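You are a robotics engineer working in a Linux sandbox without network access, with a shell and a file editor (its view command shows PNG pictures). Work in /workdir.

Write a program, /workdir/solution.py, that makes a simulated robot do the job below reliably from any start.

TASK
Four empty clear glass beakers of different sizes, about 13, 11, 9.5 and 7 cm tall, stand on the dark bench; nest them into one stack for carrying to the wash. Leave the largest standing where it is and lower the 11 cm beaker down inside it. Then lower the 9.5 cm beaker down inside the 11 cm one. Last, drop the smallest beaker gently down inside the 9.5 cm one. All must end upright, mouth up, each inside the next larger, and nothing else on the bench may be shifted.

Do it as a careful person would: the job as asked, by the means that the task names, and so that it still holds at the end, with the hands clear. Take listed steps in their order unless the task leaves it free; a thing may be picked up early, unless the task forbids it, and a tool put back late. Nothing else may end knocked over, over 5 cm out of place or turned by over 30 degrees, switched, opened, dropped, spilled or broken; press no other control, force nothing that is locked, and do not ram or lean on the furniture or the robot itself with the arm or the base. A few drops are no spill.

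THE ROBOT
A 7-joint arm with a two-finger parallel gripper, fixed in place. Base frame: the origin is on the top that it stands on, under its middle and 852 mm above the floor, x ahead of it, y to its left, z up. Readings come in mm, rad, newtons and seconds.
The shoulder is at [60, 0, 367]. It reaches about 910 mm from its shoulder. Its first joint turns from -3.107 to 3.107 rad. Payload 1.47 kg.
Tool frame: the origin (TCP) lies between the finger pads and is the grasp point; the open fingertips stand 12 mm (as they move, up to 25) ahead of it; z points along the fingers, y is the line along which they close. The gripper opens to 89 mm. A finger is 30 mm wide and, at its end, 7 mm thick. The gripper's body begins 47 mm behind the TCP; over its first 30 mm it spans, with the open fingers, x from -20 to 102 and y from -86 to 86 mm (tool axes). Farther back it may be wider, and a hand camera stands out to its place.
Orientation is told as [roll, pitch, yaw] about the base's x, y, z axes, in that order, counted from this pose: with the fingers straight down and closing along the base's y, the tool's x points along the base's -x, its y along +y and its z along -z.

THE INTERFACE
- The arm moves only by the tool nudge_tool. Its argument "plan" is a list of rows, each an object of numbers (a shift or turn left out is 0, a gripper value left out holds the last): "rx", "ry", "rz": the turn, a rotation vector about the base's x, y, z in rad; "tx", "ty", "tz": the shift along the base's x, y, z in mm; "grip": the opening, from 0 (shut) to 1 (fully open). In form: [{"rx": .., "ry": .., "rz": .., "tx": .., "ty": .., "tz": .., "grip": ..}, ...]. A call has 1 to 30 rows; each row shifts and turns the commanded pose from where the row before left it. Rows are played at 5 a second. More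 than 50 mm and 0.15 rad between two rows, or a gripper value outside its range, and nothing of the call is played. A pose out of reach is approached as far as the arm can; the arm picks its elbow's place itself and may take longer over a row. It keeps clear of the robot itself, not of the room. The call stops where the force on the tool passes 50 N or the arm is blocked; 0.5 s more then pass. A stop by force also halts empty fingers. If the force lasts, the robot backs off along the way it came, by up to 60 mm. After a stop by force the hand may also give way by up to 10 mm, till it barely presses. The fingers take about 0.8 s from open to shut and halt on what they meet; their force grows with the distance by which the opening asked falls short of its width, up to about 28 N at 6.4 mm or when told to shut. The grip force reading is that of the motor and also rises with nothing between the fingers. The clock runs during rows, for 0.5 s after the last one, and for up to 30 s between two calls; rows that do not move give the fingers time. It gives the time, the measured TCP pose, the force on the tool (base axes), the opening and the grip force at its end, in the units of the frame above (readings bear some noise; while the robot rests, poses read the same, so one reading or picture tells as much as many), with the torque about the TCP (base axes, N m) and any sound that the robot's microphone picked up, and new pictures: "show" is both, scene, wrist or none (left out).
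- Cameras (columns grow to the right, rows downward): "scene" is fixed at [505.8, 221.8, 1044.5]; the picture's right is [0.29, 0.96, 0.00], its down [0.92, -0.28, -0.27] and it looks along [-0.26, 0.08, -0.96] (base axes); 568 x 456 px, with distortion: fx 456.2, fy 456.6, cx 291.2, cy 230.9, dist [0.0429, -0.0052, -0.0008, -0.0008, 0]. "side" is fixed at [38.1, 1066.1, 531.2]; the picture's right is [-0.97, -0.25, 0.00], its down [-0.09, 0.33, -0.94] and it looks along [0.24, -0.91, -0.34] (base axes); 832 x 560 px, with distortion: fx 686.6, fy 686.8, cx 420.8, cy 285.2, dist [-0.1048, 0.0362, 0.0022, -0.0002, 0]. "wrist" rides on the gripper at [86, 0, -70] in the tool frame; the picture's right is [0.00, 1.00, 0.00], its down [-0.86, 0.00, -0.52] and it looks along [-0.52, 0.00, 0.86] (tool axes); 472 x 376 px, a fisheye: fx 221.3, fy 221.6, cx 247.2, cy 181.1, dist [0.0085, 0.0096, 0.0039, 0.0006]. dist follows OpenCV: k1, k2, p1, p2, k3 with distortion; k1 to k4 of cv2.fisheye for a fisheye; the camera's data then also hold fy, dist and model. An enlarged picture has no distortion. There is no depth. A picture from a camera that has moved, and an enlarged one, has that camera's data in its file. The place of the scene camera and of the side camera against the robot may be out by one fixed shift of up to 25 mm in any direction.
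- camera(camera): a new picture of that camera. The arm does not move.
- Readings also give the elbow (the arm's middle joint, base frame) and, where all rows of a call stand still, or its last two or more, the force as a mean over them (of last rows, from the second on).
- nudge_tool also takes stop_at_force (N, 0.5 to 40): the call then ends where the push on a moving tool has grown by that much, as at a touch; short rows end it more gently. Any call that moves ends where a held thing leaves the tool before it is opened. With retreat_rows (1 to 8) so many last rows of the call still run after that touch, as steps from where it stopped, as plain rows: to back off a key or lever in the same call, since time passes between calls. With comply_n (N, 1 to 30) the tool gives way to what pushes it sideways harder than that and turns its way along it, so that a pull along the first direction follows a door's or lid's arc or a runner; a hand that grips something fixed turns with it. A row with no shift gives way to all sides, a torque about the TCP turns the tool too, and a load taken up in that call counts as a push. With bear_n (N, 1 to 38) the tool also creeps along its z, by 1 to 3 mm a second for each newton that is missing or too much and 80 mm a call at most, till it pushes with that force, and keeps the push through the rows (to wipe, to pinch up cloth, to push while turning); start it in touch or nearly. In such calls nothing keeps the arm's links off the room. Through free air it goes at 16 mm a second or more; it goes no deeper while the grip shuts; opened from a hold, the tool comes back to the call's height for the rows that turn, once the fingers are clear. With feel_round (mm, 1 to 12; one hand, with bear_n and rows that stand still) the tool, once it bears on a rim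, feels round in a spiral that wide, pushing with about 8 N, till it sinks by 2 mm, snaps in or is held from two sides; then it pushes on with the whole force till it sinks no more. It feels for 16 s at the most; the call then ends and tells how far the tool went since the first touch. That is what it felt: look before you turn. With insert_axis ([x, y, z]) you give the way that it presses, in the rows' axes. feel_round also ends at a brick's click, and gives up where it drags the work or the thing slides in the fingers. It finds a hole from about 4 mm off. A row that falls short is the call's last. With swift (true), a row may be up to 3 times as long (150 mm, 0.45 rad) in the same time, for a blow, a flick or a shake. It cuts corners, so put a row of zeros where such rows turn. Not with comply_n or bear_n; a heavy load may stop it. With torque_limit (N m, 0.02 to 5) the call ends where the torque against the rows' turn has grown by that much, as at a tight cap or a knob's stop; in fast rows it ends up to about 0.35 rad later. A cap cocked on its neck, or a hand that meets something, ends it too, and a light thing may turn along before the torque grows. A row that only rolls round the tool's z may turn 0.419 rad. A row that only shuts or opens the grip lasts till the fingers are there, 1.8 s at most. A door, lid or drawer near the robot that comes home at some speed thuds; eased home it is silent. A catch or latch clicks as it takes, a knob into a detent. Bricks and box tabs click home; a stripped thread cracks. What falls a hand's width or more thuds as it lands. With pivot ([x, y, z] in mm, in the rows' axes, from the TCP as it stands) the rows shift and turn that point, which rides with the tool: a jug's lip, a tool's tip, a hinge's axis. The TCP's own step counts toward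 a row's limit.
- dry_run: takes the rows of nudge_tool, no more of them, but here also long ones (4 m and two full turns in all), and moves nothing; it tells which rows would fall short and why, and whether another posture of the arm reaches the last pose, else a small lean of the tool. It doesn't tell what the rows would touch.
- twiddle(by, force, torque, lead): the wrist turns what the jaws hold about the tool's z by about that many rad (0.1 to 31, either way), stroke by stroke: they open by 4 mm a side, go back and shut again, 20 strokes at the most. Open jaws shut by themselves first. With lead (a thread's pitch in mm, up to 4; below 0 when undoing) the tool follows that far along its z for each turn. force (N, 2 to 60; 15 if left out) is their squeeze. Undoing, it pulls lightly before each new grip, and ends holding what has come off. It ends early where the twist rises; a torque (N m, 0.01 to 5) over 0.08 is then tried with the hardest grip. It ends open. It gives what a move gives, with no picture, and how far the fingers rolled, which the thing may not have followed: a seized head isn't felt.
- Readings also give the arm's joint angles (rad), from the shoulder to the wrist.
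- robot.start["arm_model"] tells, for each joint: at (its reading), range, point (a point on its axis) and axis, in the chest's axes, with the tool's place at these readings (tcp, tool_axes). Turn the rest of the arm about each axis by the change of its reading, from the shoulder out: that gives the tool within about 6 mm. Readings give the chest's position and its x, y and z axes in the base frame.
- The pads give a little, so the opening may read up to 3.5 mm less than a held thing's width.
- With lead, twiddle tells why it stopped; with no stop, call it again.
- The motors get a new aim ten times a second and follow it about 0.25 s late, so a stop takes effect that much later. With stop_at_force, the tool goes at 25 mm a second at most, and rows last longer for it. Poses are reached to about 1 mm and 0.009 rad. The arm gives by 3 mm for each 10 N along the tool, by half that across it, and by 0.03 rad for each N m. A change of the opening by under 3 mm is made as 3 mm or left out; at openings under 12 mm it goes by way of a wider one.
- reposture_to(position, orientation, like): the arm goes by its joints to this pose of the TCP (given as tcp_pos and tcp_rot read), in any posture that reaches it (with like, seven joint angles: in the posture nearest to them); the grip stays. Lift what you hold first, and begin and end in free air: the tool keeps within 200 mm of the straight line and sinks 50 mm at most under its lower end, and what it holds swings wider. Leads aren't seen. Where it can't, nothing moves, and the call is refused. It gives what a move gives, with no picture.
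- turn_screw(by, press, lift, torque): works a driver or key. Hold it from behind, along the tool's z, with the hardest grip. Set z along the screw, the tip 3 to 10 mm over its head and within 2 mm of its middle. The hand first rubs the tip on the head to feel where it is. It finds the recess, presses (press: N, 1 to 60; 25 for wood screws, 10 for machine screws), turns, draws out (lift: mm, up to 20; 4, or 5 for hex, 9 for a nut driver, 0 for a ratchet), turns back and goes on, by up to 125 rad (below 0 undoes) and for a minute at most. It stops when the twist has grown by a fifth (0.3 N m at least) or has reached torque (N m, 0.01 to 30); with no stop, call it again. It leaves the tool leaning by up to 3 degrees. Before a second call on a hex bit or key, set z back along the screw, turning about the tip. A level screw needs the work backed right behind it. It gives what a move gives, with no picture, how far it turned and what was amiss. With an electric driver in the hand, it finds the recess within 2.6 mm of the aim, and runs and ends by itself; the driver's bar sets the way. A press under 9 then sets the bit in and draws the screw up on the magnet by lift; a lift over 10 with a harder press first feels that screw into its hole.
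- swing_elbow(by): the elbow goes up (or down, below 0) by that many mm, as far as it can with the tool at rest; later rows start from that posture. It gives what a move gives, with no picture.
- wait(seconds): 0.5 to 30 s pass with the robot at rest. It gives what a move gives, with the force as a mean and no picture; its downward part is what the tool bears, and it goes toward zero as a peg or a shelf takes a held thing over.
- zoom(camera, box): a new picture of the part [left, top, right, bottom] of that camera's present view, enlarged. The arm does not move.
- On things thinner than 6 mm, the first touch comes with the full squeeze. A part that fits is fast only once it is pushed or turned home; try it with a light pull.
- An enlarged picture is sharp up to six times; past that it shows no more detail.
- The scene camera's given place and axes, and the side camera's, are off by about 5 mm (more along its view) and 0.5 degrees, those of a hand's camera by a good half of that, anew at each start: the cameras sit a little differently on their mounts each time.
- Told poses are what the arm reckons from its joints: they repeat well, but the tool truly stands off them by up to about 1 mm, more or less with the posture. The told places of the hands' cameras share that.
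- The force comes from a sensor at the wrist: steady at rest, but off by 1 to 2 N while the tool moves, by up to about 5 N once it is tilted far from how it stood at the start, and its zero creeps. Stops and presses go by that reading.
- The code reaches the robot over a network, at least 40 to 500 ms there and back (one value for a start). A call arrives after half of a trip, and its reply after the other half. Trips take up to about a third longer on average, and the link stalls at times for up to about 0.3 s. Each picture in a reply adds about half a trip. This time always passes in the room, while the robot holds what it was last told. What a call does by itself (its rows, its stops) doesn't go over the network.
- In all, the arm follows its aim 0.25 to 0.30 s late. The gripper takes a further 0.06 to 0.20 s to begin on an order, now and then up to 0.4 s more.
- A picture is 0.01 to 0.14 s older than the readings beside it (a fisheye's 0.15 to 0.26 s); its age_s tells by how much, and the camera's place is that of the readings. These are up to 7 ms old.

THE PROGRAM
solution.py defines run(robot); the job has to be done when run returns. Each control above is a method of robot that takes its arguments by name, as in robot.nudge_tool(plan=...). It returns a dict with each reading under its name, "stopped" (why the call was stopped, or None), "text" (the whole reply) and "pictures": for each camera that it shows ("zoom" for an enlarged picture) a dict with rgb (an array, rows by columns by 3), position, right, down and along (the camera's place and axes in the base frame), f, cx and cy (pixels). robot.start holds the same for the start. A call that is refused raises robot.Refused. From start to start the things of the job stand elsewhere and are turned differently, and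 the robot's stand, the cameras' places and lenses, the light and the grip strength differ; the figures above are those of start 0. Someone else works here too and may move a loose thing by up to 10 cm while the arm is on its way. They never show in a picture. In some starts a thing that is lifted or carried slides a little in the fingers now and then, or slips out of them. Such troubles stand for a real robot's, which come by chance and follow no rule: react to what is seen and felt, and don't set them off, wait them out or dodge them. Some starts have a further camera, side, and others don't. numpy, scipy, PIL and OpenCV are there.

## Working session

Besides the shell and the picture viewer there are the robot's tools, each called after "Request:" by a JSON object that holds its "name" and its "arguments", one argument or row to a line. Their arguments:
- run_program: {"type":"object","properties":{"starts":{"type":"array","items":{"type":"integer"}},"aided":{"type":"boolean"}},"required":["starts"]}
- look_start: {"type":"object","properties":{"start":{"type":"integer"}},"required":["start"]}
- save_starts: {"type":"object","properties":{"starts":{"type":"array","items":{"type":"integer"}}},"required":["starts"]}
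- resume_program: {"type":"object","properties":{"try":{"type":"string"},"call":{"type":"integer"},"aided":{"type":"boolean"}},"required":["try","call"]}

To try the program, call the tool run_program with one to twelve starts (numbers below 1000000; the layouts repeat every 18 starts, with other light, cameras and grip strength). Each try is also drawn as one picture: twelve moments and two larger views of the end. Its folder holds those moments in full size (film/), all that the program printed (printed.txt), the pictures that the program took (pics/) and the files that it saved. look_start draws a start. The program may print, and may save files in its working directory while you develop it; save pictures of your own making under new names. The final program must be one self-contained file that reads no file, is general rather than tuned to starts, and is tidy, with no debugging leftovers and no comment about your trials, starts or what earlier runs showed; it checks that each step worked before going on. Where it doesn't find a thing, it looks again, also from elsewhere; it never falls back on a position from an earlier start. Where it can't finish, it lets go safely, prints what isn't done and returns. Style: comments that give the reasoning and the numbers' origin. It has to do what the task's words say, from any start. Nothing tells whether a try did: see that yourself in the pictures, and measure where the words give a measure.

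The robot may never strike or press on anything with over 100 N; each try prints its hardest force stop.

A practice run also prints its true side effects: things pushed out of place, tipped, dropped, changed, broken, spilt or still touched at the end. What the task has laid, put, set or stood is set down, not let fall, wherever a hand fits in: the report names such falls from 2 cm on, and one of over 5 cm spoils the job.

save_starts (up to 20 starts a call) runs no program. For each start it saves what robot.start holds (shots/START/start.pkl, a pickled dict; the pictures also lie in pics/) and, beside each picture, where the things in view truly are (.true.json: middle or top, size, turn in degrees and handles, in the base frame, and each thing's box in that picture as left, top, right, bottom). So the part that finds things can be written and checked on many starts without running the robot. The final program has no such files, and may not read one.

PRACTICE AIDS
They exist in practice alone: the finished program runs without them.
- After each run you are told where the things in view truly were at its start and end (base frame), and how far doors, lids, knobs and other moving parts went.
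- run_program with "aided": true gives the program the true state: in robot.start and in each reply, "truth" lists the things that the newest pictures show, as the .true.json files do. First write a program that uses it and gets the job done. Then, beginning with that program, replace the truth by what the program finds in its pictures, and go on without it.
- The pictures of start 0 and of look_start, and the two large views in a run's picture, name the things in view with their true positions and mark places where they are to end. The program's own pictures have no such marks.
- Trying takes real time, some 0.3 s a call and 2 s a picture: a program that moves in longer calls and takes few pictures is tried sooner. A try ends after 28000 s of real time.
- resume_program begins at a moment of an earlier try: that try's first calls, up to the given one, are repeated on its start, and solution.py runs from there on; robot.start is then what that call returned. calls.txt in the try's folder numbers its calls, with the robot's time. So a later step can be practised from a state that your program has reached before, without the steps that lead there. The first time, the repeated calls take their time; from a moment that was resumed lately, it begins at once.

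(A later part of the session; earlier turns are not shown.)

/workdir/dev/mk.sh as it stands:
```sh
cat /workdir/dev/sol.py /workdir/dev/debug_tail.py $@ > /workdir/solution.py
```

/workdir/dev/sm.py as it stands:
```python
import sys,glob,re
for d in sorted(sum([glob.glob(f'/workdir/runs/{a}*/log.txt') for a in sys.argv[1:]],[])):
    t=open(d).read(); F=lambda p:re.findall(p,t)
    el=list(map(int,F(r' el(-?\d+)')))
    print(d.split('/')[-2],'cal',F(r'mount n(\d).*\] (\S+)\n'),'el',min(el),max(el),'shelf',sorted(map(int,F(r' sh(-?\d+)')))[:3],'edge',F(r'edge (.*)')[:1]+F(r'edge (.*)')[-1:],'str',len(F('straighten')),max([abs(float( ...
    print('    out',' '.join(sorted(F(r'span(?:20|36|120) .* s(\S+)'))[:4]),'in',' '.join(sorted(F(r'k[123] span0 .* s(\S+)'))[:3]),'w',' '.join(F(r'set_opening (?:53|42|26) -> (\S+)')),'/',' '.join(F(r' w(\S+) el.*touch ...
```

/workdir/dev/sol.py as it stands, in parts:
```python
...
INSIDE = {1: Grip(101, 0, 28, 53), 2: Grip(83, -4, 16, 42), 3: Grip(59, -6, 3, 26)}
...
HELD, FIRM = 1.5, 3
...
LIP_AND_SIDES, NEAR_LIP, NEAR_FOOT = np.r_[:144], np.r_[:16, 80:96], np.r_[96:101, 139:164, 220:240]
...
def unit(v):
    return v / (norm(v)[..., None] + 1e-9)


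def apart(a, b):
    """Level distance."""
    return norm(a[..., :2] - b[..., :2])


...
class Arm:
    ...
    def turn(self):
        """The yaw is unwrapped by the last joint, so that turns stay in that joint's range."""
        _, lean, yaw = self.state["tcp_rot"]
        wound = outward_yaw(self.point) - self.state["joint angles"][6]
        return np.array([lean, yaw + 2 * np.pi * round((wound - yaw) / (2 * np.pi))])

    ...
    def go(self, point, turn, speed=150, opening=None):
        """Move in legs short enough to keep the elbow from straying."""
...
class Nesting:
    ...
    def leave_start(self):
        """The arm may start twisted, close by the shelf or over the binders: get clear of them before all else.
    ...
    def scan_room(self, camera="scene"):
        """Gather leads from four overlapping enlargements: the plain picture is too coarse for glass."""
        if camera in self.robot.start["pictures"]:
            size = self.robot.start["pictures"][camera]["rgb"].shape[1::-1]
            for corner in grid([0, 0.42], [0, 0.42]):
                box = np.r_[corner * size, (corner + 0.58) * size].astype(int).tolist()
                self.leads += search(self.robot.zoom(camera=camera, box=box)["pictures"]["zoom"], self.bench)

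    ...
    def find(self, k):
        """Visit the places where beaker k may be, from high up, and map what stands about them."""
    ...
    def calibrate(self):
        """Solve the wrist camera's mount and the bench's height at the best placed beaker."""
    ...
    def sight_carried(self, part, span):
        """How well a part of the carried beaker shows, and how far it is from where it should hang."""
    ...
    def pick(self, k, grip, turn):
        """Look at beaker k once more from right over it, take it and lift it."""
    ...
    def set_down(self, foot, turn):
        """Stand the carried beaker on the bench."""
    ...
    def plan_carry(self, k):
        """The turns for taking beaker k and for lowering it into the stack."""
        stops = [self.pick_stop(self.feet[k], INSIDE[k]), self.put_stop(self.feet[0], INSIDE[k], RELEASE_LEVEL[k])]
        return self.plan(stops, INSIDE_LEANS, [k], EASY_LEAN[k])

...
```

Request:
{"name": "run_program", "arguments": {
  "starts": [78,79,80,81,82,83,86,87,88,89,91,93]
}}

```text
start 78: the program ran to its end; ended at 189 s after 116 calls; force stops 0; side effects: none; picture: runs/027_start78/film.png
truly, at the start (base frame, mm): glass beaker middle [433.0, 511.0, 47.0], turned -43.0 degrees; beaker top [348.0, 200.0, -4.0], turned -127.0 degrees; dirty glass beaker middle [198.0, 348.0, 39.0], turned -56.0 degrees; beaker top [433.0, 511.0, -4.0], turned -43.0 degrees; glass beaker middle [568.0, 277.0, 27.0], turned -168.0 degrees; dirty beaker top [198.0, 348.0, -4.0], turned -56.0 degrees; glass beaker middle [348.0, 200.0, 55.0], turned -127.0 degrees
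truly, at the end (base frame, mm): glass beaker middle [346.0, 200.0, 51.0], turned -62.0 degrees; beaker top [346.0, 201.0, -4.0], turned -129.0 degrees; dirty glass beaker middle [344.0, 200.0, 47.0], turned -90.0 degrees; beaker top [346.0, 200.0, 0.0], turned -62.0 degrees; glass beaker middle [345.0, 200.0, 39.0], turned -162.0 degrees; dirty beaker top [344.0, 200.0, 4.0], turned -90.0 degrees; glass beaker middle [346.0, 201.0, 55.0], turned -129.0 degrees; ring binder middle [435.0, -120.0, 151.0], turned -134.0 degrees; pen middle [525.0, 1.0, -3.0], turned -44.0 degrees; ring binder middle [376.0, -181.0, 151.0], turned -134.0 degrees; safety goggles middle [672.0, 110.0, 29.0], turned -134.0 degrees
truly, parts that move: stapler arm turns from 0 (shut) to 9 (open) degrees: -0 at the start, -0 to -0 on the way, -0 at the end; sixth assay bench cabinet top drawer slides from 0 (shut) to 430 (open) mm: 0 at the start, 0 to 0 on the way, 0 at the end
All four beakers stand nested.

start 79: the program ran to its end; ended at 193 s after 115 calls; force stops 0; side effects: none; picture: runs/027_start79/film.png
truly, at the start (base frame, mm): glass beaker middle [408.0, 399.0, 55.0], turned 122.0 degrees; beaker top [397.0, 227.0, 3.0], turned 40.0 degrees; dirty glass beaker middle [256.0, 473.0, 47.0], turned 180.0 degrees; beaker top [408.0, 399.0, 3.0], turned 122.0 degrees; glass beaker middle [515.0, 465.0, 34.0], turned -139.0 degrees; dirty beaker top [256.0, 473.0, 3.0], turned 180.0 degrees; glass beaker middle [397.0, 227.0, 63.0], turned 40.0 degrees
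truly, at the end (base frame, mm): glass beaker middle [396.0, 228.0, 59.0], turned 107.0 degrees; beaker top [397.0, 227.0, 3.0], turned 40.0 degrees; dirty glass beaker middle [396.0, 227.0, 55.0], turned 146.0 degrees; beaker top [396.0, 228.0, 7.0], turned 107.0 degrees; glass beaker middle [397.0, 225.0, 46.0], turned -146.0 degrees; dirty beaker top [396.0, 227.0, 11.0], turned 146.0 degrees; glass beaker middle [397.0, 227.0, 63.0], turned 40.0 degrees; safety goggles middle [647.0, 99.0, 36.0], turned -138.0 degrees; ring binder middle [395.0, -115.0, 158.0], turned -138.0 degrees; pen middle [493.0, 0.0, 4.0], turned -48.0 degrees; ring binder middle [332.0, -172.0, 158.0], turned -138.0 degrees
truly, parts that move: stapler arm turns from 0 (shut) to 9 (open) degrees: -0 at the start, -0 to -0 on the way, -0 at the end; sixth assay bench cabinet top drawer slides from 0 (shut) to 430 (open) mm: 0 at the start, 0 to 0 on the way, 0 at the end; fifth assay bench cabinet drawer slides from 0 (shut) to 430 (open) mm: 0 at the start, 0 to 0 on the way, 0 at the end
All four beakers stand nested.

start 80: the program ran to its end; ended at 297 s after 152 calls; force stops 0; side effects: none; picture: runs/027_start80/film.png
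truly, at the start (base frame, mm): glass beaker middle [434.0, -182.0, 49.0], turned -176.0 degrees; beaker top [273.0, -150.0, -3.0], turned -126.0 degrees; dirty glass beaker middle [733.0, -178.0, 41.0], turned 136.0 degrees; beaker top [434.0, -182.0, -3.0], turned -176.0 degrees; glass beaker middle [378.0, 67.0, 28.0], turned 154.0 degrees; dirty beaker top [733.0, -178.0, -3.0], turned 136.0 degrees; tip box middle [454.0, 287.0, 676.0], turned 0.0 degrees; glass beaker middle [273.0, -150.0, 57.0], turned -126.0 degrees
truly, at the end (base frame, mm): glass beaker middle [271.0, -148.0, 53.0], turned -138.0 degrees; beaker top [271.0, -148.0, -3.0], turned -127.0 degrees; dirty glass beaker middle [271.0, -149.0, 49.0], turned 115.0 degrees; beaker top [271.0, -148.0, 1.0], turned -138.0 degrees; glass beaker middle [271.0, -148.0, 40.0], turned 107.0 degrees; dirty beaker top [271.0, -149.0, 5.0], turned 115.0 degrees; glass beaker middle [271.0, -148.0, 57.0], turned -127.0 degrees; rubber stamp middle [169.0, 17.0, 32.0], turned 0.0 degrees; batch card middle [89.0, -154.0, -5.0], turned 0.0 degrees
truly, parts that move: stapler arm turns from 0 (shut) to 9 (open) degrees: -0 at the start, -0 to -0 on the way, -0 at the end; sixth assay bench cabinet top drawer slides from 0 (shut) to 430 (open) mm: 0 at the start, 0 to 0 on the way, 0 at the end
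Setback: the 11 cm beaker caught on the way down.
All four beakers stand nested.

start 81: the program ran to its end; ended at 369 s after 202 calls; force stops 0; side effects: none; picture: runs/027_start81/film.png
truly, at the start (base frame, mm): glass beaker middle [308.0, 520.0, 47.0], turned 72.0 degrees; beaker top [514.0, 457.0, -5.0], turned 102.0 degrees; dirty glass beaker middle [299.0, 260.0, 39.0], turned -120.0 degrees; beaker top [308.0, 520.0, -5.0], turned 72.0 degrees; glass beaker middle [681.0, 436.0, 26.0], turned -115.0 degrees; dirty beaker top [299.0, 260.0, -5.0], turned -120.0 degrees; ring binder middle [379.0, -136.0, 150.0], turned -136.0 degrees; tip box middle [566.0, 48.0, 673.0], turned -136.0 degrees; ring binder middle [318.0, -195.0, 150.0], turned -136.0 degrees; ring binder middle [258.0, -254.0, 150.0], turned -136.0 degrees; ring binder middle [197.0, -314.0, 150.0], turned -136.0 degrees; tip box middle [670.0, 152.0, 673.0], turned -139.0 degrees
truly, at the end (base frame, mm): glass beaker middle [511.0, 455.0, 51.0], turned 12.0 degrees; beaker top [512.0, 456.0, -5.0], turned 102.0 degrees; dirty glass beaker middle [511.0, 455.0, 47.0], turned -72.0 degrees; beaker top [511.0, 455.0, -1.0], turned 12.0 degrees; glass beaker middle [510.0, 454.0, 38.0], turned -107.0 degrees; dirty beaker top [511.0, 455.0, 3.0], turned -72.0 degrees; glass beaker middle [512.0, 456.0, 55.0], turned 102.0 degrees; rubber stamp middle [623.0, 545.0, 30.0], turned -136.0 degrees; batch card middle [523.0, 619.0, -8.0], turned -136.0 degrees; stapler arm middle [794.0, 296.0, 32.0], turned to -0.0 degrees (shut 0.0, open 9.0); stapler middle [795.0, 297.0, 7.0], turned -116.0 degrees; safety goggles middle [623.0, 88.0, 28.0], turned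 -136.0 degrees
truly, parts that move: stapler arm turns from 0 (shut) to 9 (open) degrees: -0 at the start, -0 to -0 on the way, -0 at the end; sixth assay bench cabinet top drawer slides from 0 (shut) to 430 (open) mm: 0 at the start, 0 to 0 on the way, 0 at the end; fifth assay bench cabinet drawer slides from 0 (shut) to 430 (open) mm: 0 at the start, 0 to 0 on the way, 0 at the end
Setback: the 11 cm beaker caught on the way down.
Setback: the 11 cm beaker caught on the way down.
Setback: the 9.5 cm beaker caught on the way down.
All four beakers stand nested.

start 82: the program ran to its end; ended at 221 s after 115 calls; force stops 0; side effects: none; picture: runs/027_start82/film.png
truly, at the start (base frame, mm): glass beaker middle [568.0, 553.0, 55.0], turned -83.0 degrees; beaker top [354.0, 184.0, 3.0], turned -146.0 degrees; dirty glass beaker middle [110.0, 331.0, 47.0], turned 54.0 degrees; beaker top [568.0, 553.0, 3.0], turned -83.0 degrees; glass beaker middle [552.0, 305.0, 34.0], turned 177.0 degrees; dirty beaker top [110.0, 331.0, 3.0], turned 54.0 degrees; glass beaker middle [354.0, 184.0, 63.0], turned -146.0 degrees
truly, at the end (base frame, mm): glass beaker middle [353.0, 186.0, 59.0], turned -99.0 degrees; beaker top [353.0, 185.0, 3.0], turned -146.0 degrees; dirty glass beaker middle [352.0, 187.0, 55.0], turned 6.0 degrees; beaker top [353.0, 186.0, 7.0], turned -99.0 degrees; glass beaker middle [352.0, 186.0, 46.0], turned 177.0 degrees; dirty beaker top [352.0, 187.0, 11.0], turned 6.0 degrees; glass beaker middle [353.0, 185.0, 63.0], turned -146.0 degrees; ring binder middle [407.0, -139.0, 158.0], turned -132.0 degrees; safety goggles middle [634.0, 101.0, 37.0], turned -132.0 degrees; pen middle [491.0, -14.0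, 4.0], turned -42.0 degrees; ring binder middle [350.0, -202.0, 158.0], turned -132.0 degrees
truly, parts that move: stapler arm turns from 0 (shut) to 9 (open) degrees: -0 at the start, -0 to -0 on the way, -0 at the end; sixth assay bench cabinet top drawer slides from 0 (shut) to 430 (open) mm: 0 at the start, 0 to 0 on the way, 0 at the end; fifth assay bench cabinet drawer slides from 0 (shut) to 430 (open) mm: 0 at the start, 0 to 0 on the way, 0 at the end
All four beakers stand nested.

start 83: the program ran to its end; ended at 203 s after 120 calls; force stops 0; side effects: none; picture: runs/027_start83/film.png
truly, at the start (base frame, mm): glass beaker middle [358.0, 482.0, 50.0], turned -13.0 degrees; beaker top [297.0, 289.0, -2.0], turned -20.0 degrees; dirty glass beaker middle [185.0, 396.0, 42.0], turned -102.0 degrees; beaker top [358.0, 482.0, -2.0], turned -13.0 degrees; glass beaker middle [644.0, 301.0, 29.0], turned 168.0 degrees; dirty beaker top [185.0, 396.0, -2.0], turned -102.0 degrees; glass beaker middle [297.0, 289.0, 58.0], turned -20.0 degrees
truly, at the end (base frame, mm): glass beaker middle [294.0, 287.0, 54.0], turned -20.0 degrees; beaker top [295.0, 287.0, -2.0], turned -20.0 degrees; dirty glass beaker middle [294.0, 286.0, 50.0], turned -124.0 degrees; beaker top [294.0, 287.0, 2.0], turned -20.0 degrees; glass beaker middle [291.0, 285.0, 41.0], turned -68.0 degrees; dirty beaker top [294.0, 286.0, 6.0], turned -124.0 degrees; glass beaker middle [295.0, 287.0, 58.0], turned -20.0 degrees; ring binder middle [396.0, -102.0, 153.0], turned -134.0 degrees; safety goggles middle [630.0, 130.0, 32.0], turned -134.0 degrees; pen middle [485.0, 20.0, -1.0], turned -44.0 degrees
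truly, parts that move: stapler arm turns from 0 (shut) to 9 (open) degrees: -0 at the start, -0 to -0 on the way, -0 at the end; sixth assay bench cabinet top drawer slides from 0 (shut) to 430 (open) mm: 0 at the start, 0 to 0 on the way, 0 at the end
All four beakers stand nested.

start 86: the program ran to its end; ended at 237 s after 124 calls; force stops 0; side effects: none; picture: runs/027_start86/film.png
truly, at the start (base frame, mm): glass beaker middle [429.0, 538.0, 56.0], turned 131.0 degrees; beaker top [352.0, 95.0, 4.0], turned -111.0 degrees; dirty glass beaker middle [285.0, 472.0, 47.0], turned -96.0 degrees; beaker top [429.0, 538.0, 4.0], turned 131.0 degrees; glass beaker middle [655.0, 286.0, 35.0], turned -29.0 degrees; dirty beaker top [285.0, 472.0, 4.0], turned -96.0 degrees; glass beaker middle [352.0, 95.0, 64.0], turned -111.0 degrees; tip box middle [574.0, 53.0, 682.0], turned -138.0 degrees; tip box middle [682.0, 152.0, 682.0], turned -141.0 degrees
truly, at the end (base frame, mm): glass beaker middle [352.0, 94.0, 60.0], turned 161.0 degrees; beaker top [352.0, 95.0, 4.0], turned -111.0 degrees; dirty glass beaker middle [354.0, 94.0, 55.0], turned -58.0 degrees; beaker top [352.0, 94.0, 8.0], turned 161.0 degrees; glass beaker middle [353.0, 90.0, 47.0], turned -14.0 degrees; dirty beaker top [354.0, 94.0, 12.0], turned -58.0 degrees; glass beaker middle [352.0, 95.0, 64.0], turned -111.0 degrees; ring binder middle [380.0, -124.0, 159.0], turned -138.0 degrees; ring binder middle [317.0, -181.0, 159.0], turned -138.0 degrees; pen middle [478.0, -9.0, 5.0], turned -48.0 degrees; safety goggles middle [632.0, 90.0, 37.0], turned -138.0 degrees; ring binder middle [254.0, -238.0, 159.0], turned -138.0 degrees; ring binder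 middle [191.0, -295.0, 159.0], turned -138.0 degrees; tip box middle [574.0, 53.0, 682.0], turned -138.0 degrees
truly, parts that move: stapler arm turns from 0 (shut) to 9 (open) degrees: -0 at the start, -0 to -0 on the way, -0 at the end; sixth assay bench cabinet top drawer slides from 0 (shut) to 430 (open) mm: 0 at the start, 0 to 0 on the way, 0 at the end
All four beakers stand nested.

start 87: the program ran to its end; ended at 207 s after 118 calls; force stops 0; side effects: none; picture: runs/027_start87/film.png
truly, at the start (base frame, mm): glass beaker middle [456.0, 504.0, 48.0], turned -145.0 degrees; beaker top [256.0, 123.0, -4.0], turned 121.0 degrees; dirty glass beaker middle [318.0, 571.0, 40.0], turned 141.0 degrees; beaker top [456.0, 504.0, -4.0], turned -145.0 degrees; glass beaker middle [518.0, 230.0, 27.0], turned 61.0 degrees; dirty beaker top [318.0, 571.0, -4.0], turned 141.0 degrees
truly, at the end (base frame, mm): glass beaker middle [255.0, 122.0, 52.0], turned -165.0 degrees; beaker top [255.0, 123.0, -4.0], turned 121.0 degrees; dirty glass beaker middle [255.0, 121.0, 48.0], turned 107.0 degrees; beaker top [255.0, 122.0, 0.0], turned -165.0 degrees; glass beaker middle [257.0, 117.0, 39.0], turned 67.0 degrees; dirty beaker top [255.0, 121.0, 4.0], turned 107.0 degrees; glass beaker middle [255.0, 123.0, 56.0], turned 121.0 degrees; ring binder middle [402.0, -110.0, 151.0], turned -134.0 degrees; ring binder middle [343.0, -171.0, 151.0], turned -134.0 degrees; ring binder middle [284.0, -233.0, 151.0], turned -134.0 degrees; pen middle [491.0, 12.0, -3.0], turned -44.0 degrees; ring binder middle [226.0, -294.0, 151.0], turned -134.0 degrees; safety goggles middle [638.0, 121.0, 30.0], turned -134.0 degrees
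truly, parts that move: stapler arm turns from 0 (shut) to 9 (open) degrees: -0 at the start, -0 to -0 on the way, -0 at the end; sixth assay bench cabinet top drawer slides from 0 (shut) to 430 (open) mm: 0 at the start, 0 to 0 on the way, 0 at the end
All four beakers stand nested.

start 88: the program ran to its end; ended at 201 s after 115 calls; force stops 0; side effects: none; picture: runs/027_start88/film.png
truly, at the start (base frame, mm): glass beaker middle [542.0, 285.0, 51.0], turned -162.0 degrees; beaker top [319.0, 304.0, -1.0], turned -143.0 degrees; dirty glass beaker middle [364.0, 126.0, 43.0], turned 154.0 degrees; beaker top [542.0, 285.0, -1.0], turned -162.0 degrees; glass beaker middle [495.0, 387.0, 30.0], turned -29.0 degrees; dirty beaker top [364.0, 126.0, -1.0], turned 154.0 degrees; glass beaker middle [319.0, 304.0, 59.0], turned -143.0 degrees
truly, at the end (base frame, mm): glass beaker middle [318.0, 303.0, 55.0], turned -144.0 degrees; beaker top [319.0, 304.0, -1.0], turned -143.0 degrees; dirty glass beaker middle [319.0, 303.0, 51.0], turned 112.0 degrees; beaker top [318.0, 303.0, 3.0], turned -144.0 degrees; glass beaker middle [319.0, 301.0, 42.0], turned -21.0 degrees; dirty beaker top [319.0, 303.0, 7.0], turned 112.0 degrees; glass beaker middle [319.0, 304.0, 59.0], turned -143.0 degrees; rubber stamp middle [628.0, 453.0, 34.0], turned -135.0 degrees; ring binder middle [446.0, -108.0, 154.0], turned -135.0 degrees
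truly, parts that move: stapler arm turns from 0 (shut) to 9 (open) degrees: -0 at the start, -0 to -0 on the way, -0 at the end; sixth assay bench cabinet top drawer slides from 0 (shut) to 430 (open) mm: 0 at the start, 0 to 0 on the way, 0 at the end
All four beakers stand nested.

start 89: the program ran to its end; ended at 236 s after 134 calls; force stops 0; side effects: none; picture: runs/027_start89/film.png
truly, at the start (base frame, mm): glass beaker middle [264.0, 122.0, 56.0], turned 165.0 degrees; beaker top [366.0, -210.0, 4.0], turned 152.0 degrees; dirty glass beaker middle [488.0, -132.0, 47.0], turned -97.0 degrees; beaker top [264.0, 122.0, 4.0], turned 165.0 degrees; glass beaker middle [752.0, -229.0, 35.0], turned 156.0 degrees; dirty beaker top [488.0, -132.0, 4.0], turned -97.0 degrees; glass beaker middle [366.0, -210.0, 64.0], turned 152.0 degrees; tip box middle [491.0, -363.0, 682.0], turned -178.0 degrees; tip box middle [345.0, -377.0, 682.0], turned -175.0 degrees; safety goggles middle [413.0, -383.0, 37.0], turned -175.0 degrees; tip box middle [639.0, -352.0, 682.0], turned -176.0 degrees
truly, at the end (base frame, mm): glass beaker middle [367.0, -210.0, 60.0], turned 99.0 degrees; beaker top [367.0, -209.0, 4.0], turned 153.0 degrees; dirty glass beaker middle [368.0, -210.0, 55.0], turned -114.0 degrees; beaker top [367.0, -210.0, 8.0], turned 99.0 degrees; glass beaker middle [372.0, -207.0, 47.0], turned 137.0 degrees; dirty beaker top [368.0, -210.0, 12.0], turned -114.0 degrees; glass beaker middle [367.0, -209.0, 64.0], turned 153.0 degrees; safety goggles middle [413.0, -383.0, 37.0], turned -175.0 degrees; pen middle [232.0, -368.0, 5.0], turned -85.0 degrees; ring binder middle [84.0, -401.0, 159.0], turned -175.0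 degrees; stapler arm middle [679.0, -330.0, 41.0], turned to -0.0 degrees (shut 0.0, open 9.0); tip box middle [345.0, -377.0, 682.0], turned -175.0 degrees; stapler middle [680.0, -330.0, 16.0], turned -155.0 degrees; ring binder middle [-1.0, -409.0, 159.0], turned -175.0 degrees; tip box middle [491.0, -363.0, 682.0], turned -178.0 degrees; rubber stamp middle [713.0, -136.0, 39.0], turned -175.0 degrees
truly, parts that move: stapler arm turns from 0 (shut) to 9 (open) degrees: -0 at the start, -0 to -0 on the way, -0 at the end; sixth assay bench cabinet top drawer slides from 0 (shut) to 430 (open) mm: 0 at the start, 0 to 0 on the way, 0 at the end; fifth assay bench cabinet drawer slides from 0 (shut) to 430 (open) mm: 0 at the start, 0 to 0 on the way, 0 at the end
All four beakers stand nested.

start 91: the program ran to its end; ended at 250 s after 127 calls; force stops 0; side effects: none; picture: runs/027_start91/film.png
truly, at the start (base frame, mm): glass beaker middle [326.0, 473.0, 49.0], turned 37.0 degrees; beaker top [559.0, 522.0, -3.0], turned -75.0 degrees; dirty glass beaker middle [293.0, 293.0, 40.0], turned 155.0 degrees; beaker top [326.0, 473.0, -3.0], turned 37.0 degrees; glass beaker middle [693.0, 423.0, 28.0], turned 39.0 degrees; dirty beaker top [293.0, 293.0, -3.0], turned 155.0 degrees; glass beaker middle [559.0, 522.0, 57.0], turned -75.0 degrees
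truly, at the end (base frame, mm): glass beaker middle [559.0, 521.0, 53.0], turned 23.0 degrees; beaker top [558.0, 522.0, -3.0], turned -76.0 degrees; dirty glass beaker middle [559.0, 521.0, 48.0], turned 149.0 degrees; beaker top [559.0, 521.0, 1.0], turned 23.0 degrees; glass beaker middle [563.0, 519.0, 40.0], turned 32.0 degrees; dirty beaker top [559.0, 521.0, 5.0], turned 149.0 degrees; glass beaker middle [558.0, 522.0, 57.0], turned -76.0 degrees; rubber stamp middle [705.0, 578.0, 32.0], turned -135.0 degrees; batch card middle [530.0, 644.0, -6.0], turned -135.0 degrees; stapler arm middle [803.0, 322.0, 34.0], turned to -0.0 degrees (shut 0.0, open 9.0); stapler middle [803.0, 324.0, 9.0], turned -115.0 degrees
truly, parts that move: stapler arm turns from 0 (shut) to 9 (open) degrees: -0 at the start, -0 to -0 on the way, -0 at the end; sixth assay bench cabinet top drawer slides from 0 (shut) to 430 (open) mm: 0 at the start, 0 to 0 on the way, 0 at the end
All four beakers stand nested.

start 93: the program ran to its end; ended at 236 s after 125 calls; force stops 0; side effects: none; picture: runs/027_start93/film.png
truly, at the start (base frame, mm): glass beaker middle [613.0, 516.0, 55.0], turned -62.0 degrees; beaker top [400.0, 323.0, 3.0], turned -131.0 degrees; dirty glass beaker middle [579.0, 378.0, 46.0], turned -125.0 degrees; beaker top [613.0, 516.0, 3.0], turned -62.0 degrees; glass beaker middle [531.0, 161.0, 34.0], turned 160.0 degrees; dirty beaker top [579.0, 378.0, 3.0], turned -125.0 degrees; glass beaker middle [400.0, 323.0, 63.0], turned -131.0 degrees; safety goggles middle [675.0, 108.0, 36.0], turned -135.0 degrees; ring binder middle [435.0, -120.0, 158.0], turned -135.0 degrees
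truly, at the end (base frame, mm): glass beaker middle [401.0, 323.0, 59.0], turned -61.0 degrees; beaker top [400.0, 322.0, 3.0], turned -131.0 degrees; dirty glass beaker middle [401.0, 324.0, 54.0], turned -118.0 degrees; beaker top [401.0, 323.0, 7.0], turned -61.0 degrees; glass beaker middle [402.0, 328.0, 46.0], turned -117.0 degrees; dirty beaker top [401.0, 324.0, 11.0], turned -118.0 degrees; glass beaker middle [400.0, 322.0, 63.0], turned -131.0 degrees; safety goggles middle [675.0, 108.0, 36.0], turned -135.0 degrees; pen middle [527.0, 1.0, 4.0], turned -45.0 degrees
truly, parts that move: stapler arm turns from 0 (shut) to 9 (open) degrees: -0 at the start, -0 to -0 on the way, -0 at the end
All four beakers stand nested.
```

```bash
cd /workdir && python dev/sm.py 027 | cut -c1-330
```

```text
027_start78 cal [('6', '0.7')] el -26 31 shelf [70, 70, 87] edge ['-44 210', '-44 210'] str 7 0.63 plans - - -
    out 0.55 0.55 0.64 0.65 in 0.23 0.47 0.49 w 46.8 36.7 19.9 /  sway 0.64 [-0.6 -0.6 ] 0.77 [1.2 0.6] 0.78 [1.2 0. ] touch 
027_start79 cal [('6', '1.8')] el -52 36 shelf [83, 84, 86] edge ['-50 280', '-48 260'] str 7 0.47 plans - - -
    out 0.66 0.68 0.72 0.73 in 0.24 0.72 0.72 w 47.7 36.0 22.3 / 48.0 sway 0.72 [1.2 0. ] 0.55 [ 1.2 -0.6 ] 0.83 [-1.2 -1.2 ] touch 105.6
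027_start80 cal [('6', '0.9')] el -157 83 shelf [102, 103, 118] edge ['92 300', '90 280'] str 8 1.01 plans - [(0,-0.6),(0,-0.6)] [(0,-0.6),(0,-0.6)] [(0,-0.6),(0,-0.6)]
    out 0.42 0.45 0.49 0.52 in 0.22 0.25 0.46 w 46.7 47.2 35.6 20.5 / 46.7 46.7 47.2 sway 0.66 [-0.6 0.6 ] 0.47 [-1.8 1.8 ] 0.33 [2.4 1.2] 0.33 [0.6 0.6] touch 221.6 104.2 105.8
027_start81 cal [('5', '0.9')] el -105 46 shelf [34, 66, 84] edge ['-46 240', '-46 240'] str 6 0.35 plans - [(0,-0.6),(0,-0.6)] [(0,1.2),(0,1.2)] [(0,1.2),(0,1.2)] - [(14,0.0),(14,0.3)] [(16,0.3),(16,0.3)] -
    out 0.40 0.46 0.47 0.47 in 0.16 0.17 0.19 w 46.9 47.2 47.9 35.6 35.6 18.8 / 46.9 46.9 47.2 47.2 35.6 35.6 54.1 sway 0.31 [-1.8 0.6 ] 0.54 [0. 0. 0.] 0.34 [2.4 1.2] 0.27 [0. 0.6] 0.73 [0. 1.8] 0.63 [0.6 0. ] touch 224.5 104.7 226.0 104.2 199.3 90.1 47.5
027_start82 cal [('5', '0.5')] el -27 29 shelf [68, 68, 75] edge ['-42 230', '-42 230'] str 5 0.36 plans [(14,0.3),(14,0.3)] - -
    out 0.53 0.56 0.59 0.61 in 0.26 0.61 0.62 w 47.2 35.7 19.1 / 47.2 sway 0.41 [ 0. -1.8 ] 0.46 [ 0. -0.6 ] 0.80 [-2.4 -0.6 ] touch 109.4
027_start83 cal [('6', '3.8'), ('5', '1.5')] el -67 32 shelf [41, 41, 42] edge ['-44 260', '-44 260'] str 11 0.55 plans - - [(4,2.1),(4,0.3)]
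    out 0.47 0.49 0.49 0.56 in 0.16 0.53 0.55 w 46.4 35.1 21.1 / 46.4 sway 0.59 [0.6 0. ] 0.74 [-0.6 1.2 ] 0.24 [-1.2 0. ] touch 106.2
027_start86 cal [('6', '2.1')] el -57 22 shelf [44, 45, 46] edge ['-48 260', '-48 260'] str 10 0.56 plans [(-8,0.3),(-8,-0.9)] [(-8,0.3),(-8,-1.2)] [(-4,-0.9),(-4,-1.2)]
    out 0.46 0.56 0.60 0.63 in 0.22 0.57 0.57 w 46.0 36.8 20.4 /  sway 0.85 [ 0. -1.2 ] 0.82 [1.2 0.6] 0.89 [ 0. -2.4 ] touch 
027_start87 cal [('5', '3.8'), ('4', '0.5')] el -57 42 shelf [48, 48, 48] edge ['-44 250', '-44 250'] str 7 0.54 plans - - -
    out 0.49 0.50 0.52 0.52 in 0.17 0.47 0.64 w 47.9 35.4 18.4 /  sway 0.49 [0. 0. 0.] 0.41 [1.2 1.8] 0.68 [0.6 0. ] touch 
027_start88 cal [('6', '2.5')] el -73 30 shelf [81, 82, 92] edge ['-44 200', '-44 200'] str 6 0.58 plans - [(2,-0.9),(2,0.3)] -
    out 0.47 0.67 0.69 0.71 in 0.24 0.61 0.65 w 47.6 35.9 21.1 /  sway 0.58 [1.8 0.6] 0.87 [0. 0.6] 0.85 [-2.4 0. ] touch 
027_start89 cal [('6', '0.8')] el -35 90 shelf [59, 60, 63] edge ['-86 180', '-86 170'] str 7 0.41 plans - - [(6,0.3),(6,0.3)] [(6,0.3),(6,0.3)] -
    out 0.45 0.48 0.50 0.50 in 0.18 0.52 0.53 w 47.3 35.5 19.7 / 54.0 sway 0.65 [1.2 0. ] 0.46 [ 2.4 -1.2 ] 0.55 [0.6 0.6] touch 48.9
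027_start91 cal [('6', '2.6')] el -59 35 shelf [65, 65, 67] edge ['-46 270', '-46 270'] str 7 0.5 plans [(6,0.3),(6,0.3)] [(6,0.3),(6,0.3)] None [(16,0.0),(16,0.3)] [(4,0.3),(4,0.3)]
    out 0.47 0.50 0.53 0.59 in 0.18 0.65 0.67 w 47.2 35.3 19.2 / 53.2 sway 0.63 [0. 0. 0.] 0.85 [0.6 0.6] 0.63 [ 0. -0.6 ] touch 48.4
027_start93 cal [('5', '0.8')] el -17 22 shelf [41, 41, 42] edge ['-46 240', '-46 240'] str 5 0.27 plans [(14,0.3),(14,0.3)] - [(4,1.2),(4,0.3)]
    out 0.45 0.59 0.60 0.63 in 0.22 0.57 0.58 w 45.6 36.7 21.1 / 45.6 sway 0.38 [ 0. -1.2 ] 0.58 [1.2 1.2] 0.22 [1.8 0.6] touch 106.1
```

```bash
cd /workdir && grep -n -B6 -A16 "set_opening 53" runs/027_start81/log.txt | cut -c1-140 | head -75
```

```text
56-  67.4 set_opening 28 -> 27.7 F[0.1, 0.1, 0.0]
57-  68.6 play [307.5 520.5 144.2] err[-0.8 -0.3  0.4] sh242 w27.7 el1 F[0.0, 0.2, 0.0]   
58-  69.5 play [307.5 520.5 144.2] err[ 0.8  0.2 -0.7] sh247 w27.7 el2 F[0.1, 0.0, 0.1]   
59-  70.5 play [307.5 520.5 144.2] err[-0.1  0.6  0.5] sh247 w27.7 el2 F[-0.1, 0.1, -0.3]   
60-  73.5 play [307.5 520.5  92.2] err[-0.2 -1.2 -0.8] sh247 w27.7 el4 F[0.1, 0.2, 0.1]  touch 
61-  73.5 touches False level 100.2
62:  79.7 set_opening 53 -> 46.9 F[0.1, 0.2, -0.5]
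63-  80.9 play [307.5 520.5 102.2] err[ 0.2 -0.3 -0.4] sh255 w46.9 el4 F[-0.1, 0.1, -1.6]   
64-  83.3 play [307.5 520.5 242.2] err[ 0.1  0.2 -0.1] sh231 w46.9 el2 F[0.2, 0.3, -1.5]   
65-  83.3 sight_carried 50 0.31 [-1.8  0.6  0. ]
66-  86.3 play [513.7 457.  242.2] err[ 0.1 -0.5 -0.2] sh151 w46.9 el16 F[0.0, 0.0, -1.6]   
67-  86.3 fit k0 span20 [514.4 456.8  -7.7] d[ 0.7 -0.2  1.1] s0.53
68-  87.5 play [514.  456.6 242. ] err[-0.5  0.  -0.1] sh151 w46.9 el16 F[0.1, 0.0, -1.6]   
69-  89.6 play [514.  456.6 106.2] err[  0.5   0.6 109.5] sh151 w46.9 el16 F[0.7, 0.5, -0.4]  touch stopped in row 7: the force on the tool 
70-  89.6 touches True level 224.5
71-  91.0 play [514.5 457.2 242.2] err[-1.  -0.1  0.4] sh151 w46.9 el15 F[-0.1, 0.0, -1.6]   
72-  91.0 plan [(0, -0.6)]
73-  93.8 play [307.5 520.5 242.2] err[ 0.2 -0.2 -0.2] sh151 w46.9 el-15 F[-0.1, -0.1, -1.6]   
74- 100.4 play [307.5 520.5  98.2] err[ 0.2 -0.7 -0.9] sh232 w46.9 el-17 F[-0.1, 0.1, -1.2]  touch 
75- 100.4 touches False level 106.1
76- 101.8 play [307.5 520.5  88.2] err[ 0.9 -0.1  7.7] sh256 w46.9 el-16 F[-0.2, 0.0, 0.2]  touch stopped in row 4: the force on the tool ch
77- 101.8 touches True level 104.7
78- 103.6 set_opening 28 -> 27.7 F[-0.2, 0.2, 0.0]
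--
87- 112.2 play [307.5 520.5 171.2] err[-0.5  0.6 -0.7] sh152 w88.4 el-16 F[0.0, 0.2, -0.2]   
88- 112.2 fit k1 span20 [309.1 511.   -8.2] d[ 1.6 -9.5  0.6] s0.70
89- 114.4 set_opening 28 -> 28.4 F[0.1, 0.4, 0.0]
90- 115.6 play [309.2 510.6 144.2] err[-0.2 -0.5  0.2] sh242 w28.4 el-18 F[0.1, 0.0, 0.0]   
91- 118.6 play [309.2 510.6  92.2] err[ 0.1 -0.4 -0.1] sh242 w28.4 el-20 F[0.0, 0.2, 0.0]  touch 
92- 118.6 touches False level 100.9
93: 124.8 set_opening 53 -> 47.2 F[0.0, 0.0, -0.2]
94- 126.0 play [309.2 510.6 102.2] err[ 0.1 -0.7  0.4] sh250 w47.2 el-20 F[-0.3, 0.1, -1.7]   
95- 128.1 play [309.2 510.6 242.2] err[-0.2  0.3 -0.5] sh227 w47.2 el-16 F[-0.1, -0.1, -1.6]   
96- 128.1 sight_carried 50 0.54 [0. 0. 0.]
97- 130.9 play [514.8 455.  242.2] err[ 0.5 -0.1 -0.6] sh150 w47.2 el-3 F[0.0, 0.1, -1.7]   
98- 130.9 fit k0 span20 [515.3 455.   -8.6] d[ 0.5 -0.   0.3] s0.49
99- 132.1 play [515.3 454.8 241.6] err[0.3 0.3 0.5] sh150 w47.2 el-3 F[-0.1, 0.1, -1.6]   
100- 133.1 play [515.3 454.8 241.6] err[0.  0.5 0.3] sh150 w47.2 el-2 F[-0.1, 0.0, -1.6]   
101- 135.1 play [515.3 454.8 106.2] err[-1.00e-01 -0.00e+00  1.11e+02] sh150 w47.2 el-2 F[0.2, 0.5, -0.1]  touch stopped in row 7: the force
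102- 135.1 touches True level 226.0
103- 136.5 play [515.2 454.8 242.2] err[ 0.   0.1 -0.1] sh150 w47.2 el-4 F[0.0, 0.3, -1.7]   
104- 136.5 plan [(0, 1.2)]
105- 139.7 play [309.2 510.6 242.2] err[-0.7 -0.5 -0.5] sh150 w47.2 el11 F[0.3, -0.3, -1.2]   
106- 146.3 play [309.2 510.6  98.2] err[-0.2 -0.4  1.5] sh227 w47.2 el17 F[0.0, 0.1, -1.6]  touch 
107- 146.3 touches False level 108.5
108- 148.1 play [309.2 510.6  88.2] err[ 0.1 -0.2  7.2] sh251 w47.2 el16 F[-0.2, -0.2, 0.2]  touch stopped in row 6: the force on the tool c
109- 148.1 touches True level 104.2
--
121- 159.9 fit k1 span20 [303.  510.9  -7. ] d[-6.1  0.3  1.8] s0.47
122- 162.4 set_opening 28 -> 27.7 F[0.0, 0.1, 0.1]
123- 163.6 play [301.8 511.  144.2] err[ 0.9  0.6 -0.1] sh238 w27.7 el-13 F[0.0, 0.1, -0.2]   
124- 164.5 play [301.8 511.  144.2] err[-0.4 -0.4  0.1] sh245 w27.7 el-12 F[0.1, 0.0, -0.1]   
125- 167.5 play [301.8 511.   92.2] err[-0.6 -0.5  0.5] sh245 w27.7 el-13 F[0.0, 0.0, -0.1]  touch 
126- 167.5 touches False level 101.5
127: 173.7 set_opening 53 -> 47.9 F[0.1, -0.1, -0.3]
128- 174.7 play [301.8 511.  102.2] err[-0.5  0.3  0. ] sh253 w47.9 el-12 F[0.0, -0.1, -1.8]   
129- 176.9 play [301.8 511.  242.2] err[ 0.9  0.1 -0.4] sh229 w47.9 el-10 F[0.1, -0.1, -1.8]   
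130- 176.9 sight_carried 50 0.34 [2.4 1.2 0. ]
131- 180.6 play [514.6 455.7 242.2] err[0.  0.3 0.1] sh150 w47.9 el2 F[-0.1, 0.1, -1.8]   
132- 180.6 fit k0 span20 [514.6 456.6  -6.5] d[0.  0.9 2.3] s0.46
133- 181.8 play [512.  456.8 242.3] err[-0.4  0.3  0.7] sh150 w47.9 el1 F[0.2, 0.0, -1.6]   
134- 182.8 play [512.  456.8 242.3] err[ 0.5 -0.3 -0.1] sh151 w47.9 el1 F[0.0, 0.1, -1.7]   
135- 189.2 play [512.  456.8 106.2] err[ 0.4  0.  -1.6] sh151 w47.9 el2 F[-0.1, 0.0, -1.5]  touch 
136- 189.2 touches False level 113.4
137- 192.3 play [512.  456.8  96.2] err[ 0.5 -0.1  0.8] sh161 w47.9 el2 F[0.4, -0.4, 1.7]  touch 
138- 192.3 touches False level 105.8
139- 194.8 set_opening 28 -> 27.7 F[0.0, -0.1, -0.1]
140- 196.6 play [512.8 456.3 140.3] err[-0.4  0.6  0.5] sh155 w27.7 el1 F[0.1, 0.1, -0.3]   
141- 197.8 play [512.4 456.9 181.2] err[-0.6 -0.5  0.4] sh152 w27.7 el2 F[0.0, 0.1, -0.1]   
142- 197.8 plan [(0, 1.2)]
143- 198.8 play [513.6 457.  181.2] err[ 0.2  0.2 -1.1] sh152 w88.8 el2 F[0.1, 0.2, -0.3]   
```

```bash
cd /workdir && ls runs/027_start81/pics | grep png | tr '\n' ' '; grep -n "zoom" runs/027_start81/calls.txt | awk '{printf "%s:%s ",$1,$2}'; cat dev/truth.py; ls shots | head -3; f=$(ls shots/*/pics/*wrist*.true.json | head -1); head -c 900 $f
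```

```text
000_scene.png 000_side.png 000_wrist.png 001_zoom.png 002_zoom.png 003_zoom.png 004_zoom.png 014_wrist.png 016_wrist.png 018_zoom.png 023_wrist.png 024_zoom.png 026_wrist.png 027_zoom.png 031_wrist.png 032_zoom.png 038_zoom.png 041_zoom.png 044_zoom.png 047_zoom.png 051_zoom.png 053_zoom.png 057_zoom.png 060_zoom.png 071_zoom.png 074_zoom.png 088_zoom.png 090_zoom.png 100_zoom.png 102_zoom.png 118_zoom.png 120_zoom.png 130_zoom.png 132_zoom.png 142_zoom.png 146_zoom.png 154_zoom.png 157_zoom.png 174_zoom.png 178_zoom.png 188_zoom.png 191_zoom.png 200_zoom.png 202_zoom.png 218_zoom.png 227_zoom.png 229_zoom.png 238_zoom.png 1:1:0.2 2:2:1.2 3:3:2.4 4:4:3.8 15:15:19.0 20:20:24.3 23:23:27.1 27:27:31.8 32:32:39.2 34:34:42.3 37:37:45.2 39:39:49.1 42:42:54.5 44:44:57.8 47:47:61.8 49:49:65.0 58:58:83.5 60:60:86.4 71:71:109.1 73:73:112.3 80:80:128.2 82:82:131.0 95:95:156.7 97:97:160.0 105:105:176.9 107:107:180.7 116:116:199.1 119:119:203.6 126:126:219.8 129:129:224.4 144:144:252.7 147:147:257.2 156:156:275.8 159:159:280.4 167:167:297.0 169:169:300.3 183:183:330.5 191:191:348.4 193:193:350.8 201:201:366.5 import json,glob,numpy as np
def from_things(things,B=None):
    B={} if B is None else B
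    for t in things:
        if 'beaker' not in t['name']: continue
        if 'centre' in t:
            k={127:0,111:1,95:2,70:3}[int(round(t['size'][2]))]
            B[k]=np.array([*t['centre'][:2],t['foot_top_z'][0],t['yaw'],t['tilt']])
    for t in things:
        if 'beaker' in t['name'] and 'top' in t:
            k={66:0,57:1,48:2}[int(t['size'][0])]
            if k not in B: B[k]=np.array([*t['top'][:2],t['top'][2]-4,t['yaw'],0])
    return B
def start_truth(i):
    th=[]
    for f in glob.glob(f'/workdir/shots/{i}/pics/*.true.json'): th+=json.load(open(f))['things']
    return from_things(th)
0
1
10
{"time_s": 0.0, "things": [{"name": "glass beaker", "centre": [440.0, 356.0, 53.0], "size": [86.0, 82.0, 111.0], "yaw": -153.0, "tilt": 0, "foot_top_z": [-2.0, 109.0], "box": [172, 214, 209, 264]}, {"name": "beaker", "top": [258.0, 157.0, 2.0], "size": [66.0, 66.0], "yaw": -27.0}, {"name": "dirty glass beaker", "centre": [117.0, 297.0, 45.0], "size": [74.0, 70.0, 95.0], "yaw": -122.0, "tilt": 0, "foot_top_z": [-2.0, 93.0], "box": [120, 100, 169, 146]}, {"name": "beaker", "top": [440.0, 356.0, 2.0], "size": [57.0, 57.0], "yaw": -153.0}, {"name": "glass beaker", "centre": [594.0, 300.0, 33.0], "size": [56.0, 53.0, 70.0], "yaw": 141.0, "tilt": 0, "foot_top_z": [-2.0, 68.0], "box": [172, 252, 194, 278]}, {"name": "dirty beaker", "top": [117.0, 297.0, 2.0], "size": [48.0, 48.0], "yaw": -122.0}]}
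```

```bash
cd /workdir && cat > dev/hook3.py <<'E'

def _tr(s,k):
    r=s.robot.camera(camera='wrist'); o=''
    for t in r['truth']:
        if 'beaker' in t['name'] and 'centre' in t and apart(np.array(t['centre']),s.arm.point)<20:
            o+=f"t{t['tilt']}"
        if 'beaker' in t['name'] and 'top' in t and apart(np.array(t['top']),s.arm.point)<25:
            d=Rotation.from_euler('z',-s.arm.turn[1]).apply(np.array(t['top'])-s.arm.point); o+=f"({d[0]:.0f},{d[1]:.0f},{-d[2]:.0f})"
    return o
def _work(s):
    s.scan_room(); s.leave_start()
    for k in range(4): s.find(k)
    s.calibrate()
    print('bench',round(s.bench,1))
    for k in (1,2):
        out=[]
        for d in (-1,0,1,2,4,2,1,0):
            grip=INSIDE[k]._replace(level=INSIDE[k].level+2-d); turn=s.plan_carry(k)[0]
            s.pick(k,grip,turn)
            sc,sw=s.sight_carried(NEAR_FOOT,16); sw=Rotation.from_euler('z',-turn[1]).apply(sw)
            out.append(f"d{d} w{s.arm.state['width']} {_tr(s,k)} seen {sw[0]:.0f} {sc:.2f}")
            p=s.arm.point; s.arm.go(p-80*unit(p*[1,1,0]),turn+[0,.3],speed=120); s.arm.go(p,turn,speed=120)
            out[-1]+=' >'+_tr(s,k)
            s.set_down(s.feet[k],turn)
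        print(k,round(np.degrees(turn[0])),' | '.join(out))
Nesting.work=_work
FIRM=0;HELD=0.5
E
sh dev/mk.sh dev/hook3.py
```

```text
(no output)
```

Request:
{"name": "run_program", "arguments": {
  "starts": [81,78],
  "aided": true
}}

```text
start 81: the program ran to its end; ended at 646 s after 364 calls; force stops 0; side effects: none; picture: runs/028_start81/film.png
truly, at the start (base frame, mm): glass beaker middle [308.0, 520.0, 47.0], turned 72.0 degrees; beaker top [514.0, 457.0, -5.0], turned 102.0 degrees; dirty glass beaker middle [299.0, 260.0, 39.0], turned -120.0 degrees; beaker top [308.0, 520.0, -5.0], turned 72.0 degrees; glass beaker middle [681.0, 436.0, 26.0], turned -115.0 degrees; dirty beaker top [299.0, 260.0, -5.0], turned -120.0 degrees; ring binder middle [379.0, -136.0, 150.0], turned -136.0 degrees; tip box middle [566.0, 48.0, 673.0], turned -136.0 degrees; ring binder middle [318.0, -195.0, 150.0], turned -136.0 degrees; ring binder middle [258.0, -254.0, 150.0], turned -136.0 degrees; ring binder middle [197.0, -314.0, 150.0], turned -136.0 degrees; tip box middle [670.0, 152.0, 673.0], turned -139.0 degrees
truly, at the end (base frame, mm): glass beaker middle [297.0, 516.0, 47.0], turned 77.0 degrees; beaker top [514.0, 457.0, -5.0], turned 102.0 degrees; dirty glass beaker middle [298.0, 259.0, 39.0], turned -116.0 degrees; beaker top [297.0, 516.0, -5.0], turned 77.0 degrees; glass beaker middle [681.0, 436.0, 26.0], turned -115.0 degrees; dirty beaker top [298.0, 259.0, -5.0], turned -116.0 degrees; glass beaker middle [514.0, 457.0, 55.0], turned 102.0 degrees; pen middle [473.0, -17.0, -4.0], turned -46.0 degrees; safety goggles middle [623.0, 88.0, 28.0], turned -136.0 degrees; ring binder middle [379.0, -136.0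, 150.0], turned -136.0 degrees; sixth assay bench cabinet top drawer middle [165.0, 156.0, -212.0], slid to 0.0 (shut 0.0, open 430.0)
truly, parts that move: stapler arm turns from 0 (shut) to 9 (open) degrees: -0 at the start, -0 to -0 on the way, -0 at the end; sixth assay bench cabinet top drawer slides from 0 (shut) to 430 (open) mm: 0 at the start, 0 to 0 on the way, 0 at the end
bench -7.7
1 0 d-1 w48.8 t0(-1,0,102) seen -2 0.33 >t0(0,-0,102) | d0 w46.9 t0(1,-0,100) seen 0 0.32 >t0(1,-0,99) | d1 w46.9 t1(1,-0,98) seen 0 0.37 >t1(3,-1,98) | d2 w46.9 t1(1,-0,98) seen -1 0.33 >t1(2,-1,98) | d4 w46.9 t2(2,-2,95) seen 1 0.32 >t4(6,-1,95) | d2 w47.2 t0(-1,0,99) seen -2 0.32 >t0(-1,0,100) | d1 w47.2 t0(0,-1,99) seen -0 0.32 >t0(1,-0,99) | d0 w47.2 t0(-0,-1,99) seen -0 0.38 >t0(-0,-0,99)
2 0 d-1 w39.3 t0(1,-1,88) seen -1 0.77 >t0(2,-0,88) | d0 w37.3 t0(1,-1,86) seen -1 0.77 >t1(-0,-1,86) | d1 w36.0 t0(-1,0,85) seen -1 0.75 >t0(-0,-0,85) | d2 w36.0 t1(1,-1,85) seen -0 0.76 >t1(0,-2,85) | d4 w36.0 t0(1,-1,83) seen -0 0.78 >t1(3,-1,82) | d2 w36.3 t1(1,1,85) seen -0 0.73 >t1(1,1,84) | d1 w36.3 t0(1,0,85) seen -1 0.73 >t1(1,1,85) | d0 w38.9 t0(0,0,87) seen -1 0.78 >t0(1,0,87)
All four beakers stand nested.

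start 78: the program ran to its end; ended at 651 s after 368 calls; force stops 0; side effects: none; picture: runs/028_start78/film.png
truly, at the start (base frame, mm): glass beaker middle [433.0, 511.0, 47.0], turned -43.0 degrees; beaker top [348.0, 200.0, -4.0], turned -127.0 degrees; dirty glass beaker middle [198.0, 348.0, 39.0], turned -56.0 degrees; beaker top [433.0, 511.0, -4.0], turned -43.0 degrees; glass beaker middle [568.0, 277.0, 27.0], turned -168.0 degrees; dirty beaker top [198.0, 348.0, -4.0], turned -56.0 degrees; glass beaker middle [348.0, 200.0, 55.0], turned -127.0 degrees
truly, at the end (base frame, mm): glass beaker middle [427.0, 508.0, 47.0], turned -41.0 degrees; beaker top [348.0, 200.0, -4.0], turned -127.0 degrees; dirty glass beaker middle [198.0, 348.0, 39.0], turned -56.0 degrees; beaker top [427.0, 508.0, -4.0], turned -41.0 degrees; glass beaker middle [568.0, 277.0, 27.0], turned -168.0 degrees; dirty beaker top [198.0, 348.0, -4.0], turned -56.0 degrees; glass beaker middle [348.0, 200.0, 55.0], turned -127.0 degrees; sixth assay bench cabinet top drawer middle [212.0, 165.0, -211.0], slid to 0.0 (shut 0.0, open 430.0)
truly, parts that move: stapler arm turns from 0 (shut) to 9 (open) degrees: -0 at the start, -0 to -0 on the way, -0 at the end; sixth assay bench cabinet top drawer slides from 0 (shut) to 430 (open) mm: 0 at the start, 0 to 0 on the way, 0 at the end
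bench -7.3
1 0 d-1 w48.4 t1(-1,1,100) seen -1 0.58 >t0(1,1,100) | d0 w48.4 t1(1,1,101) seen -1 0.60 >t0(1,0,100) | d1 w48.0 t1(-0,0,99) seen -1 0.61 >t1(0,1,99) | d2 w46.8 t1(2,-0,97) seen 1 0.62 >t1(3,-0,97) | d4 w47.2 t1(3,-1,96) seen 1 0.66 >t2(5,-1,96) | d2 w47.2 t1(0,-0,98) seen -2 0.54 >t0(0,-1,98) | d1 w47.2 t0(1,-1,100) seen -1 0.61 >t0(1,-1,99) | d0 w47.6 t0(1,-1,99) seen 0 0.59 >t0(0,-1,99)
2 0 d-1 w38.2 t0(1,-0,86) seen -0 0.80 >t1(2,-0,86) | d0 w37.1 t0(1,-1,85) seen -1 0.83 >t0(1,-1,86) | d1 w37.1 t1(1,-1,86) seen -1 0.79 >t0(0,-1,86) | d2 w36.7 t1(1,0,85) seen -1 0.80 >t0(1,0,84) | d4 w36.7 t0(1,-0,82) seen 0 0.83 >t1(2,-1,81) | d2 w36.7 t1(0,1,84) seen -1 0.80 >t0(2,0,84) | d1 w36.7 t0(1,0,84) seen -0 0.81 >t0(1,0,85) | d0 w37.4 t1(1,-1,86) seen -0 0.85 >t1(2,-1,86)
All four beakers stand nested.
```

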